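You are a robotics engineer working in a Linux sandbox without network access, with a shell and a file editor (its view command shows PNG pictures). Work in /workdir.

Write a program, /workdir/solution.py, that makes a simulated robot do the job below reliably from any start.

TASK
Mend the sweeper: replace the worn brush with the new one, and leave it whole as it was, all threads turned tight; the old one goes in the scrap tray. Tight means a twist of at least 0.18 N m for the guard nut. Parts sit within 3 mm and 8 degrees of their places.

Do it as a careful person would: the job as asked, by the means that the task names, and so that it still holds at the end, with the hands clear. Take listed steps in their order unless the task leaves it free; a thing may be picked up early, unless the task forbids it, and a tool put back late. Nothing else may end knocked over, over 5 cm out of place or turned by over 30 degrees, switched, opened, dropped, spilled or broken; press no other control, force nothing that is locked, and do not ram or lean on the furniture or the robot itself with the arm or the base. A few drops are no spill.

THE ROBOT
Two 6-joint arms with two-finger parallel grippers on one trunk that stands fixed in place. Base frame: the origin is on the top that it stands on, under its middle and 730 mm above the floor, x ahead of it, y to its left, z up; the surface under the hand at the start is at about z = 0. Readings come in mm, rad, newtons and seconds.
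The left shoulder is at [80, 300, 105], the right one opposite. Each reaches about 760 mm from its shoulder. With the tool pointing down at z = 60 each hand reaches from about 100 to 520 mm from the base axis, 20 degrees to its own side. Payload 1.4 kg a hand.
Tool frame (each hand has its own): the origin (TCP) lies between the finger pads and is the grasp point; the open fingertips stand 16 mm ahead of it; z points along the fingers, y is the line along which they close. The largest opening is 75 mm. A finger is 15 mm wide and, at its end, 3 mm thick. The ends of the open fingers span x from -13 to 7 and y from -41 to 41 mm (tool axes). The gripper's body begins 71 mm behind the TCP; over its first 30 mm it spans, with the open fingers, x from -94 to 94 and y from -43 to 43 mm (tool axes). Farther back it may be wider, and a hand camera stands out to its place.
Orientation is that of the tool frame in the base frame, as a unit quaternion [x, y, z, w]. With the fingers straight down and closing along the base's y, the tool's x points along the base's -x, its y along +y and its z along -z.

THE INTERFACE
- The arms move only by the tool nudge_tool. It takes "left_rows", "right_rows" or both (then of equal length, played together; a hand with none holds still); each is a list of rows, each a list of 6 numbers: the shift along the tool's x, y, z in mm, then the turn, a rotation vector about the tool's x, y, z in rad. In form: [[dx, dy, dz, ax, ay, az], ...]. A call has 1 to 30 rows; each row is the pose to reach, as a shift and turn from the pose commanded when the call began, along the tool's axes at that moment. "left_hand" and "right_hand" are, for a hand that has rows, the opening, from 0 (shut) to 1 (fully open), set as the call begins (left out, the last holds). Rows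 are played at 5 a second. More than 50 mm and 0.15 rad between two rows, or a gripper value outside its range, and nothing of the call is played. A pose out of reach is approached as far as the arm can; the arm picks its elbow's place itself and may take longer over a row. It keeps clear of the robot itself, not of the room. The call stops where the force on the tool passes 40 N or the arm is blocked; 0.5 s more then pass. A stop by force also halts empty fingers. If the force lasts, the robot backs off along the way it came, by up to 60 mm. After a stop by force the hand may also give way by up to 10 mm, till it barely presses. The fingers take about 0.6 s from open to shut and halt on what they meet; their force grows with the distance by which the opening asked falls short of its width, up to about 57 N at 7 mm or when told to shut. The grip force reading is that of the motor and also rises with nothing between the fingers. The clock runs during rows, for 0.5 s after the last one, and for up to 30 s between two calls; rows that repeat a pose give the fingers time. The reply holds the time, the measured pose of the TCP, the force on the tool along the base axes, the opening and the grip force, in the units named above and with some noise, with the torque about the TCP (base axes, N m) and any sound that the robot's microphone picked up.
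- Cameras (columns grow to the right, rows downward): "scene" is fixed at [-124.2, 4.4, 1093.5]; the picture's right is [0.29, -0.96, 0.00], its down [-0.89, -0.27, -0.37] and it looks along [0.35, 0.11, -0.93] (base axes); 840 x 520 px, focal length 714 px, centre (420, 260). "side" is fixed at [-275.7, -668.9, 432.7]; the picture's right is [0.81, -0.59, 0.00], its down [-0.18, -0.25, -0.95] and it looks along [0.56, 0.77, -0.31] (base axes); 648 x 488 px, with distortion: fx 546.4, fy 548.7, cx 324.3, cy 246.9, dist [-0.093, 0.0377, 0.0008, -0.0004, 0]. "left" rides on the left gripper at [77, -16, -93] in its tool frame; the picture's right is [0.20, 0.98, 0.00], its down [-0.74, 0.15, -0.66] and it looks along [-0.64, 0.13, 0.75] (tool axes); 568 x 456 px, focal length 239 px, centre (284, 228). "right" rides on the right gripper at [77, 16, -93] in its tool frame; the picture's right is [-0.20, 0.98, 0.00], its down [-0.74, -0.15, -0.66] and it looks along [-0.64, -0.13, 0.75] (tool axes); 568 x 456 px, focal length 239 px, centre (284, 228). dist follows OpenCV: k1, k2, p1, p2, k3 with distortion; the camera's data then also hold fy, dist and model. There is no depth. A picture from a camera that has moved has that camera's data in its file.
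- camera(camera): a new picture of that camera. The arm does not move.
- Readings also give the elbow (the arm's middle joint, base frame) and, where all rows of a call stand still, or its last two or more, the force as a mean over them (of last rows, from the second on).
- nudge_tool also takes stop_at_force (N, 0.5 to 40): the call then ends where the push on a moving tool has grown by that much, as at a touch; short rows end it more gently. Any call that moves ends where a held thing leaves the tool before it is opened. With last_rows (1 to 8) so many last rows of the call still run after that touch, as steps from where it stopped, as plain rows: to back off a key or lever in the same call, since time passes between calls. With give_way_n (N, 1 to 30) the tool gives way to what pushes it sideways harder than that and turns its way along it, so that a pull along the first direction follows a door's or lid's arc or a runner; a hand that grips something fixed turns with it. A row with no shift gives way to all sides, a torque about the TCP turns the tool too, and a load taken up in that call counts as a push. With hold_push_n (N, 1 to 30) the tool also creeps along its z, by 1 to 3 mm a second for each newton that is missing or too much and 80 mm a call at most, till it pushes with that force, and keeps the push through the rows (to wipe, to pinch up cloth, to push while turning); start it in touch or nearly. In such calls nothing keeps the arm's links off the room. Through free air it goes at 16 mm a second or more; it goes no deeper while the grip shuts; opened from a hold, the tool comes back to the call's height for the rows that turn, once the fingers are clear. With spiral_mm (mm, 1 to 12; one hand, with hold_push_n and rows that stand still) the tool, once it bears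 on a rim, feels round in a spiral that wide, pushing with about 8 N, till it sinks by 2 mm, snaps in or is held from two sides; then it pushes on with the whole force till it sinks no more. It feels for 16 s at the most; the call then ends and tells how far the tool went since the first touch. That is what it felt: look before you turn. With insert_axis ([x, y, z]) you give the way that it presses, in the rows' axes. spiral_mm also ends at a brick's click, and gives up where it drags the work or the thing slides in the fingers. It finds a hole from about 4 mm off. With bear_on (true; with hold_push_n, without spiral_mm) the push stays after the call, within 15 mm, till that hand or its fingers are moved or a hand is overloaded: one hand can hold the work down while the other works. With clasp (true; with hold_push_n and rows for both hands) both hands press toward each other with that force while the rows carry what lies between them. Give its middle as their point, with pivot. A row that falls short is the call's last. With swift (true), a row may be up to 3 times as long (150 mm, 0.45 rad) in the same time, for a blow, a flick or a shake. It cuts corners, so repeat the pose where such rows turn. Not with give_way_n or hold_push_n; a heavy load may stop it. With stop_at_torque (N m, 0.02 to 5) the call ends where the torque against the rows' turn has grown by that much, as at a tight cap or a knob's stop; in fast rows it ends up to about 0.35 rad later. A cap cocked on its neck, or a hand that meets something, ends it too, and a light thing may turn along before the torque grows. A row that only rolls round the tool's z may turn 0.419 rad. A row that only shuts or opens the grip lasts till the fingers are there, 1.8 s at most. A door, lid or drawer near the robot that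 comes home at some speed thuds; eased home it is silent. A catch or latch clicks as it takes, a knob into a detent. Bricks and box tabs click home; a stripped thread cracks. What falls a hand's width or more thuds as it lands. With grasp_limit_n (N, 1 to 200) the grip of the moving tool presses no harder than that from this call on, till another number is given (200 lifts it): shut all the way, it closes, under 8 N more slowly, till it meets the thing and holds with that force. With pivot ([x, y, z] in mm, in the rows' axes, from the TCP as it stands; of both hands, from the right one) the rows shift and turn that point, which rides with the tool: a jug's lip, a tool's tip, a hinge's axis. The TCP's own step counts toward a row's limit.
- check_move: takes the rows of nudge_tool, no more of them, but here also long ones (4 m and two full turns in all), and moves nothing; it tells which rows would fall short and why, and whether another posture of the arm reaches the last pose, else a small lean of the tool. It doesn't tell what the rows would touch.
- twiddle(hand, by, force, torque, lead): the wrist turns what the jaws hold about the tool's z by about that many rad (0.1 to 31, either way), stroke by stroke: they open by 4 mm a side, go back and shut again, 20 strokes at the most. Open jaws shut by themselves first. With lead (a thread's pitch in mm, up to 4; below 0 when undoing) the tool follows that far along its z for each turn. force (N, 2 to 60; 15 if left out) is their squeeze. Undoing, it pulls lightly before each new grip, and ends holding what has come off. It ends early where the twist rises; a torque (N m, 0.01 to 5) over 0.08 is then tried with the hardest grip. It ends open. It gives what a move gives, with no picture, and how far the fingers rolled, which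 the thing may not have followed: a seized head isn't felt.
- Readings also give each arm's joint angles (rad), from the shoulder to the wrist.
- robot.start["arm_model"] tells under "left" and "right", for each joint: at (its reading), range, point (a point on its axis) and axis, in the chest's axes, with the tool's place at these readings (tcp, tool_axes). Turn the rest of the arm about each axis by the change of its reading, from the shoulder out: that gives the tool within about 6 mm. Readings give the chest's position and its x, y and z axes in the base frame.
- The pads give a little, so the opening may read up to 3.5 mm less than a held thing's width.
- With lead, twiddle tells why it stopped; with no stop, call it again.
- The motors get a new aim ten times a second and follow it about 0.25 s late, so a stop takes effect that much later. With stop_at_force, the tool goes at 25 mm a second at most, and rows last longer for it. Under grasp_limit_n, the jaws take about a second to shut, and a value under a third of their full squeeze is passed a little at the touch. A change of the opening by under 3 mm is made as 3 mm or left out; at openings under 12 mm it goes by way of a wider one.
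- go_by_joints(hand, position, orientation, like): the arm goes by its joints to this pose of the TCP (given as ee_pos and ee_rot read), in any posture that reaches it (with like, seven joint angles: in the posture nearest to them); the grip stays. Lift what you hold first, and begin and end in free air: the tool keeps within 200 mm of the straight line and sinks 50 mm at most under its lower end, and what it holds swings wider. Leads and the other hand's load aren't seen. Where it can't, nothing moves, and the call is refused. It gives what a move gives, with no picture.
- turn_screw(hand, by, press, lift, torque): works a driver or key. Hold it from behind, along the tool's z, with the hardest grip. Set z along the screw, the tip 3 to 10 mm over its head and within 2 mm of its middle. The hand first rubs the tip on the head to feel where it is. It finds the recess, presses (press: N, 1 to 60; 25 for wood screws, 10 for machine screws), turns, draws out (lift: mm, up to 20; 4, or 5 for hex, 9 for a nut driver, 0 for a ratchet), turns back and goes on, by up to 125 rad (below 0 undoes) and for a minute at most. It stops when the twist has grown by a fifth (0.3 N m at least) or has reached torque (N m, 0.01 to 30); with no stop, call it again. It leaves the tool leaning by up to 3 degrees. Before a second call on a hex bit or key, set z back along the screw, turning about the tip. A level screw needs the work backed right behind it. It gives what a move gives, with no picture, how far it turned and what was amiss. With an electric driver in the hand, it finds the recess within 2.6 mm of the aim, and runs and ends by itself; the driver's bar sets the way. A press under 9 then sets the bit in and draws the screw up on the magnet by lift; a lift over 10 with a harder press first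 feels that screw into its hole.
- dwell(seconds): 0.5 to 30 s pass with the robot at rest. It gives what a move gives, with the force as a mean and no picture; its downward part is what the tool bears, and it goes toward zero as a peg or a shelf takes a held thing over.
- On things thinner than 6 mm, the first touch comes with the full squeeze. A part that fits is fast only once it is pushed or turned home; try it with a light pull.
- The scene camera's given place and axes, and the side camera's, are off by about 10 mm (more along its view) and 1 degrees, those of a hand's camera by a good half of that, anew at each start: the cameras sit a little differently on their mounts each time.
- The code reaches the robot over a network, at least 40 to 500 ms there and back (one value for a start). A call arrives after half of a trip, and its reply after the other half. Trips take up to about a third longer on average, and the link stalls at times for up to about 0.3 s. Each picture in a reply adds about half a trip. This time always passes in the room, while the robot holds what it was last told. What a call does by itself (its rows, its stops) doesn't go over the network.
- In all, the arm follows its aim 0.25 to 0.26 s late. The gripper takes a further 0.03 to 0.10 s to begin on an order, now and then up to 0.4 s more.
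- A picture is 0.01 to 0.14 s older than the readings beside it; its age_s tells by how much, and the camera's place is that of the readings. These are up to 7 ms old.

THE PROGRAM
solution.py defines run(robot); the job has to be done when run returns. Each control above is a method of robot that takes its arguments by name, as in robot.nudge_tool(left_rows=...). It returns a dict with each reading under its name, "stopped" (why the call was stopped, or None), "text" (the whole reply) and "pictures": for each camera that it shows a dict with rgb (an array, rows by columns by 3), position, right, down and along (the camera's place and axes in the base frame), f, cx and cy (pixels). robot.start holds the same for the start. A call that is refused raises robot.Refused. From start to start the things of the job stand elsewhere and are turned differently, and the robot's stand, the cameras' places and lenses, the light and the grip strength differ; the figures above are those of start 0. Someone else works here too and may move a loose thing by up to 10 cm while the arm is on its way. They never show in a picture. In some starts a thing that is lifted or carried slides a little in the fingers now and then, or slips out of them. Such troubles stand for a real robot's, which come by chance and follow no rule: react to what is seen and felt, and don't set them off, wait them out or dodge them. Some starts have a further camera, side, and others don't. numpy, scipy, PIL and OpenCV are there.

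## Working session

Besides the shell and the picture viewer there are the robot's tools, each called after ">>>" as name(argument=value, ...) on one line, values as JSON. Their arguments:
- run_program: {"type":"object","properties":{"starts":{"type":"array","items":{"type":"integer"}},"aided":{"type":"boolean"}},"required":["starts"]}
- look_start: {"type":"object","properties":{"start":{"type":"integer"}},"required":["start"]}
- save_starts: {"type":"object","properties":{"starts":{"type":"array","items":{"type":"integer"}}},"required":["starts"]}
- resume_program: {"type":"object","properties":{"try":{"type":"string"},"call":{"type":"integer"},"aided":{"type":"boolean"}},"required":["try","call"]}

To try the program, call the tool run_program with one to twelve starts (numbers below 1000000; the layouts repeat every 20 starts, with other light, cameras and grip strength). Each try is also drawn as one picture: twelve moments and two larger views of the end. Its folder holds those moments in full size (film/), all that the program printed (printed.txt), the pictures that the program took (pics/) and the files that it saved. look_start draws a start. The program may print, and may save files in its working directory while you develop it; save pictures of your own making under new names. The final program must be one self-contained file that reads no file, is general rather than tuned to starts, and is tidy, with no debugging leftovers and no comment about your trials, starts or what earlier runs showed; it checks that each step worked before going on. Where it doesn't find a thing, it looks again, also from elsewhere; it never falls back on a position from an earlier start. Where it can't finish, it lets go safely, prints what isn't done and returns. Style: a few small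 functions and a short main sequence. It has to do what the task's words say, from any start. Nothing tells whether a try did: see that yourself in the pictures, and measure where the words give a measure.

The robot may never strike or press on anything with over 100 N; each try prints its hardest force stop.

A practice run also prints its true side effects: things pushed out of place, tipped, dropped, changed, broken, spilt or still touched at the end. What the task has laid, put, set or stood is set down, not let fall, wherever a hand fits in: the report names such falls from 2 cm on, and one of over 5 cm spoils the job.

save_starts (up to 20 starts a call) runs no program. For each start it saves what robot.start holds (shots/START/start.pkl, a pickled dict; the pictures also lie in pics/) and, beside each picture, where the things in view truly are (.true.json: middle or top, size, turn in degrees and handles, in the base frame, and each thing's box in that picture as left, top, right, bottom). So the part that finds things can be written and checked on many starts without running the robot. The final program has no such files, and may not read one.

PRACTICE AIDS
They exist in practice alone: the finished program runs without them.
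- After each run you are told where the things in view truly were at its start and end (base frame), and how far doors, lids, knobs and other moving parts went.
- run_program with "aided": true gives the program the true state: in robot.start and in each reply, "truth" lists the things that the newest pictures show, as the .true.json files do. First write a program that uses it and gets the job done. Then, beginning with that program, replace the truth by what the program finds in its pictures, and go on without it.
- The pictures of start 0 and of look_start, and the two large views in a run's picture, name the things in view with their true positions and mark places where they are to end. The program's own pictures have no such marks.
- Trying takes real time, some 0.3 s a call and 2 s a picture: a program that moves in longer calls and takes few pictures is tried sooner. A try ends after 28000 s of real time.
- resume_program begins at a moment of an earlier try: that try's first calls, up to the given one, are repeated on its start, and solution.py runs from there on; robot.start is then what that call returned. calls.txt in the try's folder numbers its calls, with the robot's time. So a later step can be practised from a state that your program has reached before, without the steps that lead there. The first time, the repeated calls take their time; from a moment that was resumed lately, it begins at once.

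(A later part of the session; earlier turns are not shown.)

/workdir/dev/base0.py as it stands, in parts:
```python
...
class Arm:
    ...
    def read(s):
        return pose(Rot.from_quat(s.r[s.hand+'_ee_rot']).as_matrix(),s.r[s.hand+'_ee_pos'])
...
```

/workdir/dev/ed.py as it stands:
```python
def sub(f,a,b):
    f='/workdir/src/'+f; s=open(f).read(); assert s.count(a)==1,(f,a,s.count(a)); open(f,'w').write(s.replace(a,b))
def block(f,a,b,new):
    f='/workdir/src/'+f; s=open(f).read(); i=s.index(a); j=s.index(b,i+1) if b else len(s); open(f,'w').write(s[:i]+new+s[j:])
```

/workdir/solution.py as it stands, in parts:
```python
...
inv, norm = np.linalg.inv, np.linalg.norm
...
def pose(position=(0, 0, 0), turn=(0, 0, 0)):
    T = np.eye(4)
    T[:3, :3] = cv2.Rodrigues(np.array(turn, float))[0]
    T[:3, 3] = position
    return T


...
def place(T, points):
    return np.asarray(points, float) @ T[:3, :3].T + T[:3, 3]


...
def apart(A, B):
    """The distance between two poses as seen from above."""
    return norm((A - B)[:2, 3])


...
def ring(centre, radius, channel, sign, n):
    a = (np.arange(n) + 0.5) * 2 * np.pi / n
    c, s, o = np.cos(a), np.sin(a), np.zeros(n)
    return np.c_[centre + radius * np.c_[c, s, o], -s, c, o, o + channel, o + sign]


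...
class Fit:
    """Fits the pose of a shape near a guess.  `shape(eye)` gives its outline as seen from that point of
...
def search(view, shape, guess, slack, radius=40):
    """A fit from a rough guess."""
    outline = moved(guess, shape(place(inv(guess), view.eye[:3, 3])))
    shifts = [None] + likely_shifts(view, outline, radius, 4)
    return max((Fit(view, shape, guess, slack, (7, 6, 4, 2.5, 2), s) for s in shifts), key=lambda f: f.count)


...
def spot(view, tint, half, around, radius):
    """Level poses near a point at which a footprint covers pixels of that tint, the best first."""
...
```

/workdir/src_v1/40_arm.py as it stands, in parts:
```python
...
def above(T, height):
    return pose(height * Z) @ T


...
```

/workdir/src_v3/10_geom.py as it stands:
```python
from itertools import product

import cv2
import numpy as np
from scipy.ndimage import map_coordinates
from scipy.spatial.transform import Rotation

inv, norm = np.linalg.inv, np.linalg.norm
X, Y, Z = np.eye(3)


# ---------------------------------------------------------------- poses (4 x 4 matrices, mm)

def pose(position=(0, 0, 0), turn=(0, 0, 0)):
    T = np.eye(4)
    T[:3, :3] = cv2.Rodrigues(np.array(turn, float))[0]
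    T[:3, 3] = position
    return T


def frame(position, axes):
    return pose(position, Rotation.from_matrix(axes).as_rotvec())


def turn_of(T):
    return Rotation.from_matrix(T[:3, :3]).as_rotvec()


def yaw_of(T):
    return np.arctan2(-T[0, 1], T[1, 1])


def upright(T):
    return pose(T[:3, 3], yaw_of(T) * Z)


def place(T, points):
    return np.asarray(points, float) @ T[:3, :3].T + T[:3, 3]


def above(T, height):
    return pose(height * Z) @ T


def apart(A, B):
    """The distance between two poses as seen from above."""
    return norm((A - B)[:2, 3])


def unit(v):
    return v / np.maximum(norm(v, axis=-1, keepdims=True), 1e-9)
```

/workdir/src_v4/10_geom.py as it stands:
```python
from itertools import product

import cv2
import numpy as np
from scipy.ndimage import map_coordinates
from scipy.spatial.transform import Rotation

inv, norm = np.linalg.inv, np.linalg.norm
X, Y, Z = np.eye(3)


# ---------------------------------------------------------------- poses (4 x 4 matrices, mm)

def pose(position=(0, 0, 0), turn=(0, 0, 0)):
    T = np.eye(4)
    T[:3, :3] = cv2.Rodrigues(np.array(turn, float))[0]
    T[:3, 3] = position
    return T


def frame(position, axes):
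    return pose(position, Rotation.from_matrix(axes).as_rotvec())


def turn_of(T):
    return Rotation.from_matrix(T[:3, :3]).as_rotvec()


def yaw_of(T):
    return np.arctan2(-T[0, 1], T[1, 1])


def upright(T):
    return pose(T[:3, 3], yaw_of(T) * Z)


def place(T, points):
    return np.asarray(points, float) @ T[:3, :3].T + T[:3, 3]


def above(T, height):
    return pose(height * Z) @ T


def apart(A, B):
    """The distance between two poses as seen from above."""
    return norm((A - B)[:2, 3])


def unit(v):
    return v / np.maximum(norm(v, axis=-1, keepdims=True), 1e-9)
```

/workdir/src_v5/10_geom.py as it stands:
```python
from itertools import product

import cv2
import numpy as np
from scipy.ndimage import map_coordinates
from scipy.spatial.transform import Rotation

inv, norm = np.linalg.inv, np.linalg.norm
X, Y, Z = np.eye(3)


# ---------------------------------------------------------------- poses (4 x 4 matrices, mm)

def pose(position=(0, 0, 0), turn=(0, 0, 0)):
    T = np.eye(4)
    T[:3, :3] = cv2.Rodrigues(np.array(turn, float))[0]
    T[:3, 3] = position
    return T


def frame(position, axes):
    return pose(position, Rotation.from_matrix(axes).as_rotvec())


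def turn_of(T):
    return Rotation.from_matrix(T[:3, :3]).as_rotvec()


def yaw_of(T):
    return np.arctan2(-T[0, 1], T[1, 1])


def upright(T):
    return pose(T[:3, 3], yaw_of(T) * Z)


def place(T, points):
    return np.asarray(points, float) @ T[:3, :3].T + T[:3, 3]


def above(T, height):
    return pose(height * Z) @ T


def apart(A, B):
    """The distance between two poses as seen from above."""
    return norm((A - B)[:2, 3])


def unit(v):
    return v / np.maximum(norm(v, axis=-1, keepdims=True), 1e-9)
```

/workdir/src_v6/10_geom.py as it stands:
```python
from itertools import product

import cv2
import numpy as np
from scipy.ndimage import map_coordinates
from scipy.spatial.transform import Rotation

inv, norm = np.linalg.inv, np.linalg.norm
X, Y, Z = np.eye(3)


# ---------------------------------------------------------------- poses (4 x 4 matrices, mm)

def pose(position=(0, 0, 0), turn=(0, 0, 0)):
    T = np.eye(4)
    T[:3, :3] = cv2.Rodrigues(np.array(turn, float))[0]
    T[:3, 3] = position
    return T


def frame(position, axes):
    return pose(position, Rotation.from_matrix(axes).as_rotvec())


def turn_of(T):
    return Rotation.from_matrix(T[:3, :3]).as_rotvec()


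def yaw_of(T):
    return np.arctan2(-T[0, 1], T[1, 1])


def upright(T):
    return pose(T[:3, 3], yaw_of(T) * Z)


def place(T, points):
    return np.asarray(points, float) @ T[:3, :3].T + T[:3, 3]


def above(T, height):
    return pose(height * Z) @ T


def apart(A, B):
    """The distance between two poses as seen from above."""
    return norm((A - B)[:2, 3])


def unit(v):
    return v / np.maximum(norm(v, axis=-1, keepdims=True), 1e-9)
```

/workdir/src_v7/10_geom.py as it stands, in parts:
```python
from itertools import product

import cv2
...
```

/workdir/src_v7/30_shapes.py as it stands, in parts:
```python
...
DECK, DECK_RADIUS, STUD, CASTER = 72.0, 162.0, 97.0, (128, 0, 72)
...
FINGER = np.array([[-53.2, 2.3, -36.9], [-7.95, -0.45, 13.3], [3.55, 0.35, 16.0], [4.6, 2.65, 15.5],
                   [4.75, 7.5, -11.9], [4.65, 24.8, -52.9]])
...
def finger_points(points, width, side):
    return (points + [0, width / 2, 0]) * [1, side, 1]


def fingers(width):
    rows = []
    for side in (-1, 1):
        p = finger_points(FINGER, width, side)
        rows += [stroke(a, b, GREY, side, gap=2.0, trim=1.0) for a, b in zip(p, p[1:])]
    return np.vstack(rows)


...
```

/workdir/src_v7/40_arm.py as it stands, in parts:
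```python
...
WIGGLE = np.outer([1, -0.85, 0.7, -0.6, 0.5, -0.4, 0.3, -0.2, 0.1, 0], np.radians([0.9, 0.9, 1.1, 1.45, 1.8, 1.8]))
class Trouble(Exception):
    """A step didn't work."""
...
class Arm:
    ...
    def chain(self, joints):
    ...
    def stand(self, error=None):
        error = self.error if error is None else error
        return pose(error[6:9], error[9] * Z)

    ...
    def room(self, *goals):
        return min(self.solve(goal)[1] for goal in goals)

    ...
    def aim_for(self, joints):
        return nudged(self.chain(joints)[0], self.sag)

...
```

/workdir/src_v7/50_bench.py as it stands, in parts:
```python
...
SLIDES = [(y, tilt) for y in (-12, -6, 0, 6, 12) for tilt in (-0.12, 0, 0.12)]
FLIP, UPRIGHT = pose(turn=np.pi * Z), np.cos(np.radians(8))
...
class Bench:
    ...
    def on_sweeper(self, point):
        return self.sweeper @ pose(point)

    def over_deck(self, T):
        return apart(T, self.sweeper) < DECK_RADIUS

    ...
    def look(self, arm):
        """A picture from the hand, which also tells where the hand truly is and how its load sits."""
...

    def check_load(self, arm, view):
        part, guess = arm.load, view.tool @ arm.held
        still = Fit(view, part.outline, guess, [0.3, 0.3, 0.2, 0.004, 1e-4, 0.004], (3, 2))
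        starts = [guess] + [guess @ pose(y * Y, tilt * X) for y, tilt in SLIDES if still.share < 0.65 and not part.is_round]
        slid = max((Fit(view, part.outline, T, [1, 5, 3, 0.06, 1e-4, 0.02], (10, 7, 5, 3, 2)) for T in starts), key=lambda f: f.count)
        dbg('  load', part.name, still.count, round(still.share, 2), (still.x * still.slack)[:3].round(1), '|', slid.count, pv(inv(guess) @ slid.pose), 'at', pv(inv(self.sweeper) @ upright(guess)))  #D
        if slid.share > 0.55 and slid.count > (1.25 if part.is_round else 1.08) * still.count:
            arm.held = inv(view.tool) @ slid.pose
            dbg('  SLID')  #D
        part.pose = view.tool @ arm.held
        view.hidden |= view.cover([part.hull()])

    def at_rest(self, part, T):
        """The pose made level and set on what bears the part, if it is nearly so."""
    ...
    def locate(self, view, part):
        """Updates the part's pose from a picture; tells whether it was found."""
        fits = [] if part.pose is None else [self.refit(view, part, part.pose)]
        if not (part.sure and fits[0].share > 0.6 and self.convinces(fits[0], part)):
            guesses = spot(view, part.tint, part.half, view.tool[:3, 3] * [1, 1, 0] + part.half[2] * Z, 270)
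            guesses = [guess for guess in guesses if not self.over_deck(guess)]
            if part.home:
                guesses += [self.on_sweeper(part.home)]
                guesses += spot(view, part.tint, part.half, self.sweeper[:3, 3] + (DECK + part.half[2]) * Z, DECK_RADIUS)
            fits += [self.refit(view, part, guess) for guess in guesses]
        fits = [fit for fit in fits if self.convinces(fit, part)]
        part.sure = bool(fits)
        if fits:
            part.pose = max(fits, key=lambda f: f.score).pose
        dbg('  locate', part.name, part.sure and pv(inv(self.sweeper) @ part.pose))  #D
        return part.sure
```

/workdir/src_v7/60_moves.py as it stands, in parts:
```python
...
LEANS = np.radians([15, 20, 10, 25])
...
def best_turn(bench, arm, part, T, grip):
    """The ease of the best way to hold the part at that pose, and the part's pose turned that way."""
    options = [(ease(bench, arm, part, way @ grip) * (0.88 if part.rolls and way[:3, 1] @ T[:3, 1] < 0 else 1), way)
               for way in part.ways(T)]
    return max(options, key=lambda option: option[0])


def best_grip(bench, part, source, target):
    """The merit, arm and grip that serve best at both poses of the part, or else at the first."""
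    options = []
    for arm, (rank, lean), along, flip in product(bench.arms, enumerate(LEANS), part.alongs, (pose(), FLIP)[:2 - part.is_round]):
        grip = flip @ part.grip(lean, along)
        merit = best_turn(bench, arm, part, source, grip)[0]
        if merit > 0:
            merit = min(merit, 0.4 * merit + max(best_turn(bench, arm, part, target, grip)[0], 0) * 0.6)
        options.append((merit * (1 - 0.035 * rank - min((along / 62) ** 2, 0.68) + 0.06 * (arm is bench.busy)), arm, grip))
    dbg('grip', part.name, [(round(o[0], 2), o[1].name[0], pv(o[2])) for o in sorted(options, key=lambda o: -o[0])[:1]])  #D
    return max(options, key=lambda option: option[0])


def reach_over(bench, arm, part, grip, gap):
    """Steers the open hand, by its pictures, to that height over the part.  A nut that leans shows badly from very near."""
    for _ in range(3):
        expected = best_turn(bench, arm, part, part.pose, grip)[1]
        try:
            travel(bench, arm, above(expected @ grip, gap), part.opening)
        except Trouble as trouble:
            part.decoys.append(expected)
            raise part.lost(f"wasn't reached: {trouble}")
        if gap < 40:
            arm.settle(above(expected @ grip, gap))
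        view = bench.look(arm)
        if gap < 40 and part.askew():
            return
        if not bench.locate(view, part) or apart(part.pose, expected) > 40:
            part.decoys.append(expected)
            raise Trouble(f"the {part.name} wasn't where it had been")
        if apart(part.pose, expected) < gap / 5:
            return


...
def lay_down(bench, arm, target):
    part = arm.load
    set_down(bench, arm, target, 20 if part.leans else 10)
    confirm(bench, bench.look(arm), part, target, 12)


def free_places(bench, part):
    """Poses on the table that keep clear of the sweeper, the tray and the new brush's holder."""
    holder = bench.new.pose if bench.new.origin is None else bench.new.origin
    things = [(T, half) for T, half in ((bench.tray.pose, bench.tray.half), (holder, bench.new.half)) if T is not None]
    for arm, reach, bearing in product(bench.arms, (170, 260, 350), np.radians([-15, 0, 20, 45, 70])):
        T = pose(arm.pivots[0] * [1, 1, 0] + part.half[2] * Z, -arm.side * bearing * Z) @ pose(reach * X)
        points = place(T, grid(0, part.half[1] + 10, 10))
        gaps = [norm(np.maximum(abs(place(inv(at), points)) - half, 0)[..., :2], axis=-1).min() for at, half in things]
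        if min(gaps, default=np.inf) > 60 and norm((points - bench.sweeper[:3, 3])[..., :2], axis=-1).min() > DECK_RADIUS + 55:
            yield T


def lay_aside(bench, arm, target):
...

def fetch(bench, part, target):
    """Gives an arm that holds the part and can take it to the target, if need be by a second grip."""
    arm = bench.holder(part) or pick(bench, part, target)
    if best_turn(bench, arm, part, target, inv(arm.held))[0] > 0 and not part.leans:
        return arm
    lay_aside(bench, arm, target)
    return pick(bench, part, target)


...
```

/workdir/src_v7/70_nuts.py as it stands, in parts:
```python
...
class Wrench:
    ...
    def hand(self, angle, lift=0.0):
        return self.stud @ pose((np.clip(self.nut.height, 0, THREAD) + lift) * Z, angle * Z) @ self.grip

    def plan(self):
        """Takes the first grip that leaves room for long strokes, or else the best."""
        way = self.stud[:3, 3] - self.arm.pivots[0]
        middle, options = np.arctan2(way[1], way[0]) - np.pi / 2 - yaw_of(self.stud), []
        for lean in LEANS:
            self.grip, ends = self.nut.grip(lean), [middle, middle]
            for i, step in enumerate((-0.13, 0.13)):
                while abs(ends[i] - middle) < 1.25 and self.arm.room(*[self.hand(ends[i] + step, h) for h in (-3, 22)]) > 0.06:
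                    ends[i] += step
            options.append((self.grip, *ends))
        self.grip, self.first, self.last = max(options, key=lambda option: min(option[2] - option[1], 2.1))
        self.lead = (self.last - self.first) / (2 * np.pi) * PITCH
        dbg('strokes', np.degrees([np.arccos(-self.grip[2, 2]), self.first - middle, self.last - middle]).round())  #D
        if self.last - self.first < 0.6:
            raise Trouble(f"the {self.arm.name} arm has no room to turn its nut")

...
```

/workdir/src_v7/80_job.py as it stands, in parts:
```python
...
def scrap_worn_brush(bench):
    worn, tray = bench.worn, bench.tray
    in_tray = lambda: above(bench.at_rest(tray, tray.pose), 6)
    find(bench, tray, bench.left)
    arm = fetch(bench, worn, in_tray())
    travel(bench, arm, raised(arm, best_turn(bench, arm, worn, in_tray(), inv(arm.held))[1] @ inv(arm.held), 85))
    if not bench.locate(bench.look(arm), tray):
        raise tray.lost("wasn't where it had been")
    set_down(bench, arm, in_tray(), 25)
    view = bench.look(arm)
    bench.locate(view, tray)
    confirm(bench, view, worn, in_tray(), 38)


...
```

```bash
cd /workdir; python - <<'EOF'
exec(open('dev/ed.py').read())
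sub('10_geom.py','from itertools import product\n','''"""Mends the sweeper: nuts and guard off, the worn brush to the scrap tray, the new brush in, guard and nuts back on.

Things are found by fitting their outlines to the hand cameras' pictures.  Each picture of the sweeper also tells
where the hand truly is.  Every step is checked, and tried again from a fresh look if it didn't work.
"""
from itertools import product
''')
EOF
dev/final.sh; awk 'length>120 {print FILENAME":"FNR": "$0}' src/*.py | grep -v '#D$'
```

```text
unused local colours at
undefined []
unused ['run']
 1336  7782 60783 solution.py
src/30_shapes.py:50:             rim, pin = ring(68.3 * end * Z, 14.9, channel, sign * end, 48), ring(68.3 * end * Z, 4.8, channel, -sign * end, 20)
src/40_arm.py:67:         return self.stand(error) @ self.chain(self.joints + error[:6])[0] @ inv(self.chain(self.joints)[0]) @ self.reading
src/40_arm.py:143:         aims = [self.aim_for(start + (joints - start) * i / n + shake * WIGGLE[0] * (-1) ** (n + 1 - i)) for i in range(1, n + 1)]
src/50_bench.py:162:             fit = max(fit, search(view, self.outline, self.sweeper, [15, 15, 15, 0.08, 0.08, 0.08]), key=lambda f: f.count)
src/50_bench.py:183:         starts = [guess] + [guess @ pose(y * Y, tilt * X) for y, tilt in SLIDES if still.share < 0.65 and not part.is_round]
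src/50_bench.py:184:         slid = max((Fit(view, part.outline, T, [1, 5, 3, 0.06, 1e-4, 0.02], (10, 7, 5, 3, 2)) for T in starts), key=lambda f: f.count)
src/50_bench.py:235:                 guesses += spot(view, part.tint, part.half, self.sweeper[:3, 3] + (DECK + part.half[2]) * Z, DECK_RADIUS)
src/60_moves.py:135:     for arm, (rank, lean), along, flip in product(bench.arms, enumerate(LEANS), part.alongs, (pose(), FLIP)[:2 - part.is_round]):
src/60_moves.py:140:         options.append((merit * (1 - 0.035 * rank - min((along / 62) ** 2, 0.68) + 0.06 * (arm is bench.busy)), arm, grip))
src/60_moves.py:146:     """Steers the open hand, by its pictures, to that height over the part.  A nut that leans shows badly from very near."""
src/60_moves.py:174:         part.snags += [place(hand, finger_points(FINGER[1:3].mean(0), part.opening, side)) - part.pose[:3, 3] for side in (1, -1)]
src/60_moves.py:183:     """Takes the part, if possible in a grip that suits the target, and lifts it a little; gives the arm that holds it."""
src/60_moves.py:197:     fit = Fit(view, part.outline, part.pose, [3, 3, 0.3 if bench.over_deck(part.pose) else 3, 0.006, 1e-4, 0.02], (8, 6, 4, 2.5, 2))
src/60_moves.py:281:     if not bench.locate(view, part) or apart(part.pose, target) > leeway or abs(part.pose - target)[2, 3] > 1.5 + leeway / 4:
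src/60_moves.py:299:         if min(gaps, default=np.inf) > 60 and norm((points - bench.sweeper[:3, 3])[..., :2], axis=-1).min() > DECK_RADIUS + 55:
src/60_moves.py:312:     lay_down(bench, arm, max(stops, key=lambda T: 2 * best_grip(bench, part, T, target)[0] + ease_at(T) - apart(T, part.pose) / 1800))
src/70_nuts.py:34:                 while abs(ends[i] - middle) < 1.25 and self.arm.room(*[self.hand(ends[i] + step, h) for h in (-3, 22)]) > 0.06:
```

```bash
cd /workdir; python - <<'EOF'
exec(open('dev/ed.py').read())
sub('30_shapes.py','''            rim, pin = ring(68.3 * end * Z, 14.9, channel, sign * end, 48), ring(68.3 * end * Z, 4.8, channel, -sign * end, 20)
''','''            rim = ring(68.3 * end * Z, 14.9, channel, sign * end, 48)
            pin = ring(68.3 * end * Z, 4.8, channel, -sign * end, 20)
''')
sub('40_arm.py','''        return self.stand(error) @ self.chain(self.joints + error[:6])[0] @ inv(self.chain(self.joints)[0]) @ self.reading
''','''        correction = self.chain(self.joints + error[:6])[0] @ inv(self.chain(self.joints)[0])
        return self.stand(error) @ correction @ self.reading
''')
sub('40_arm.py','''        aims = [self.aim_for(start + (joints - start) * i / n + shake * WIGGLE[0] * (-1) ** (n + 1 - i)) for i in range(1, n + 1)]
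''','''        aims = [self.aim_for(start + (joints - start) * i / n + shake * WIGGLE[0] * (-1) ** (n + 1 - i))
                for i in range(1, n + 1)]
''')
sub('50_bench.py','''            fit = max(fit, search(view, self.outline, self.sweeper, [15, 15, 15, 0.08, 0.08, 0.08]), key=lambda f: f.count)
''','''            wider = search(view, self.outline, self.sweeper, [15, 15, 15, 0.08, 0.08, 0.08])
            fit = max(fit, wider, key=lambda f: f.count)
''')
sub('50_bench.py','''        starts = [guess] + [guess @ pose(y * Y, tilt * X) for y, tilt in SLIDES if still.share < 0.65 and not part.is_round]
        slid = max((Fit(view, part.outline, T, [1, 5, 3, 0.06, 1e-4, 0.02], (10, 7, 5, 3, 2)) for T in starts), key=lambda f: f.count)
''','''        slides = SLIDES if still.share < 0.65 and not part.is_round else []
        fits = [Fit(view, part.outline, T, [1, 5, 3, 0.06, 1e-4, 0.02], (10, 7, 5, 3, 2))
                for T in [guess] + [guess @ pose(y * Y, tilt * X) for y, tilt in slides]]
        slid = max(fits, key=lambda f: f.count)
''')
sub('50_bench.py','''    def check_load(self, arm, view):
''','''    def check_load(self, arm, view):
        """Notes where the load now sits, if it has slid in the fingers."""
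''')
sub('50_bench.py','''                guesses += [self.on_sweeper(part.home)]
                guesses += spot(view, part.tint, part.half, self.sweeper[:3, 3] + (DECK + part.half[2]) * Z, DECK_RADIUS)
''','''                on_deck = self.sweeper[:3, 3] + (DECK + part.half[2]) * Z
                guesses += [self.on_sweeper(part.home)] + spot(view, part.tint, part.half, on_deck, DECK_RADIUS)
''')
sub('60_moves.py','''    options = []
    for arm, (rank, lean), along, flip in product(bench.arms, enumerate(LEANS), part.alongs, (pose(), FLIP)[:2 - part.is_round]):
''','''    options, flips = [], [pose()] if part.is_round else [pose(), FLIP]
    for arm, (rank, lean), along, flip in product(bench.arms, enumerate(LEANS), part.alongs, flips):
''')
sub('60_moves.py','''        options.append((merit * (1 - 0.035 * rank - min((along / 62) ** 2, 0.68) + 0.06 * (arm is bench.busy)), arm, grip))
''','''        liking = 1 - 0.035 * rank - min((along / 62) ** 2, 0.68) + 0.06 * (arm is bench.busy)
        options.append((merit * liking, arm, grip))
''')
sub('60_moves.py','''    """Steers the open hand, by its pictures, to that height over the part.  A nut that leans shows badly from very near."""
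''','''    """Steers the open hand, by its pictures, to that height over the part.  A leaning nut shows badly from near."""
''')
sub('60_moves.py','''        part.snags += [place(hand, finger_points(FINGER[1:3].mean(0), part.opening, side)) - part.pose[:3, 3] for side in (1, -1)]
''','''        tips = [finger_points(FINGER[1:3].mean(0), part.opening, side) for side in (1, -1)]
        part.snags += list(place(hand, tips) - part.pose[:3, 3])
''')
sub('60_moves.py','''"""Takes the part, if possible in a grip that suits the target, and lifts it a little; gives the arm that holds it."""''','''"""Takes the part, if possible in a grip that suits the target, and lifts it a little; gives the arm."""''')
sub('60_moves.py','''    view = bench.look(arm)
    fit = Fit(view, part.outline, part.pose, [3, 3, 0.3 if bench.over_deck(part.pose) else 3, 0.006, 1e-4, 0.02], (8, 6, 4, 2.5, 2))
''','''    view, height_slack = bench.look(arm), 0.3 if bench.over_deck(part.pose) else 3
    fit = Fit(view, part.outline, part.pose, [3, 3, height_slack, 0.006, 1e-4, 0.02], (8, 6, 4, 2.5, 2))
''')
sub('60_moves.py','''    if not bench.locate(view, part) or apart(part.pose, target) > leeway or abs(part.pose - target)[2, 3] > 1.5 + leeway / 4:
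''','''    found = bench.locate(view, part)
    if not found or apart(part.pose, target) > leeway or abs(part.pose - target)[2, 3] > 1.5 + leeway / 4:
''')
sub('60_moves.py','''        if min(gaps, default=np.inf) > 60 and norm((points - bench.sweeper[:3, 3])[..., :2], axis=-1).min() > DECK_RADIUS + 55:
''','''        from_sweeper = norm((points - bench.sweeper[:3, 3])[..., :2], axis=-1).min() - DECK_RADIUS
        if min(gaps, default=np.inf) > 60 and from_sweeper > 55:
''')
block('60_moves.py','''    part = arm.load
    ease_at = lambda''','def fetch(','''    part = arm.load

    def ease_at(T):
        return best_turn(bench, arm, part, T, inv(arm.held))[0]

    def worth(T):
        return 2 * best_grip(bench, part, T, target)[0] + ease_at(T) - apart(T, part.pose) / 1800

    if part.berth and ease_at(bench.on_sweeper(part.berth)) > 0.2:
        return lay_down(bench, arm, bench.on_sweeper(part.berth))
    stops = [T for T in free_places(bench, part) if ease_at(T) > 0.5]
    if not stops:
        raise Trouble(f"there is no room to lay the {part.name} down")
    lay_down(bench, arm, max(stops, key=worth))


''')
sub('70_nuts.py','''                while abs(ends[i] - middle) < 1.25 and self.arm.room(*[self.hand(ends[i] + step, h) for h in (-3, 22)]) > 0.06:
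''','''                while abs(ends[i] - middle) < 1.25 and self.has_room(ends[i] + step):
''')
sub('70_nuts.py','''    def plan(self):''','''    def has_room(self, angle):
        return self.arm.room(self.hand(angle, -3), self.hand(angle, 22)) > 0.06

    def plan(self):''')
sub('80_job.py','''    worn, tray = bench.worn, bench.tray
    in_tray = lambda: above(bench.at_rest(tray, tray.pose), 6)
    find''','''    worn, tray = bench.worn, bench.tray

    def in_tray():
        return above(bench.at_rest(tray, tray.pose), 6)

    find''')
EOF
dev/final.sh; awk 'length>120' solution.py; grep -n -i -E "dbg|keep\(|_LOG|#D|open\(|start [0-9]|trial" solution.py
```

```text
unused local colours at
undefined []
unused ['run']
 1359  7825 61258 solution.py
```

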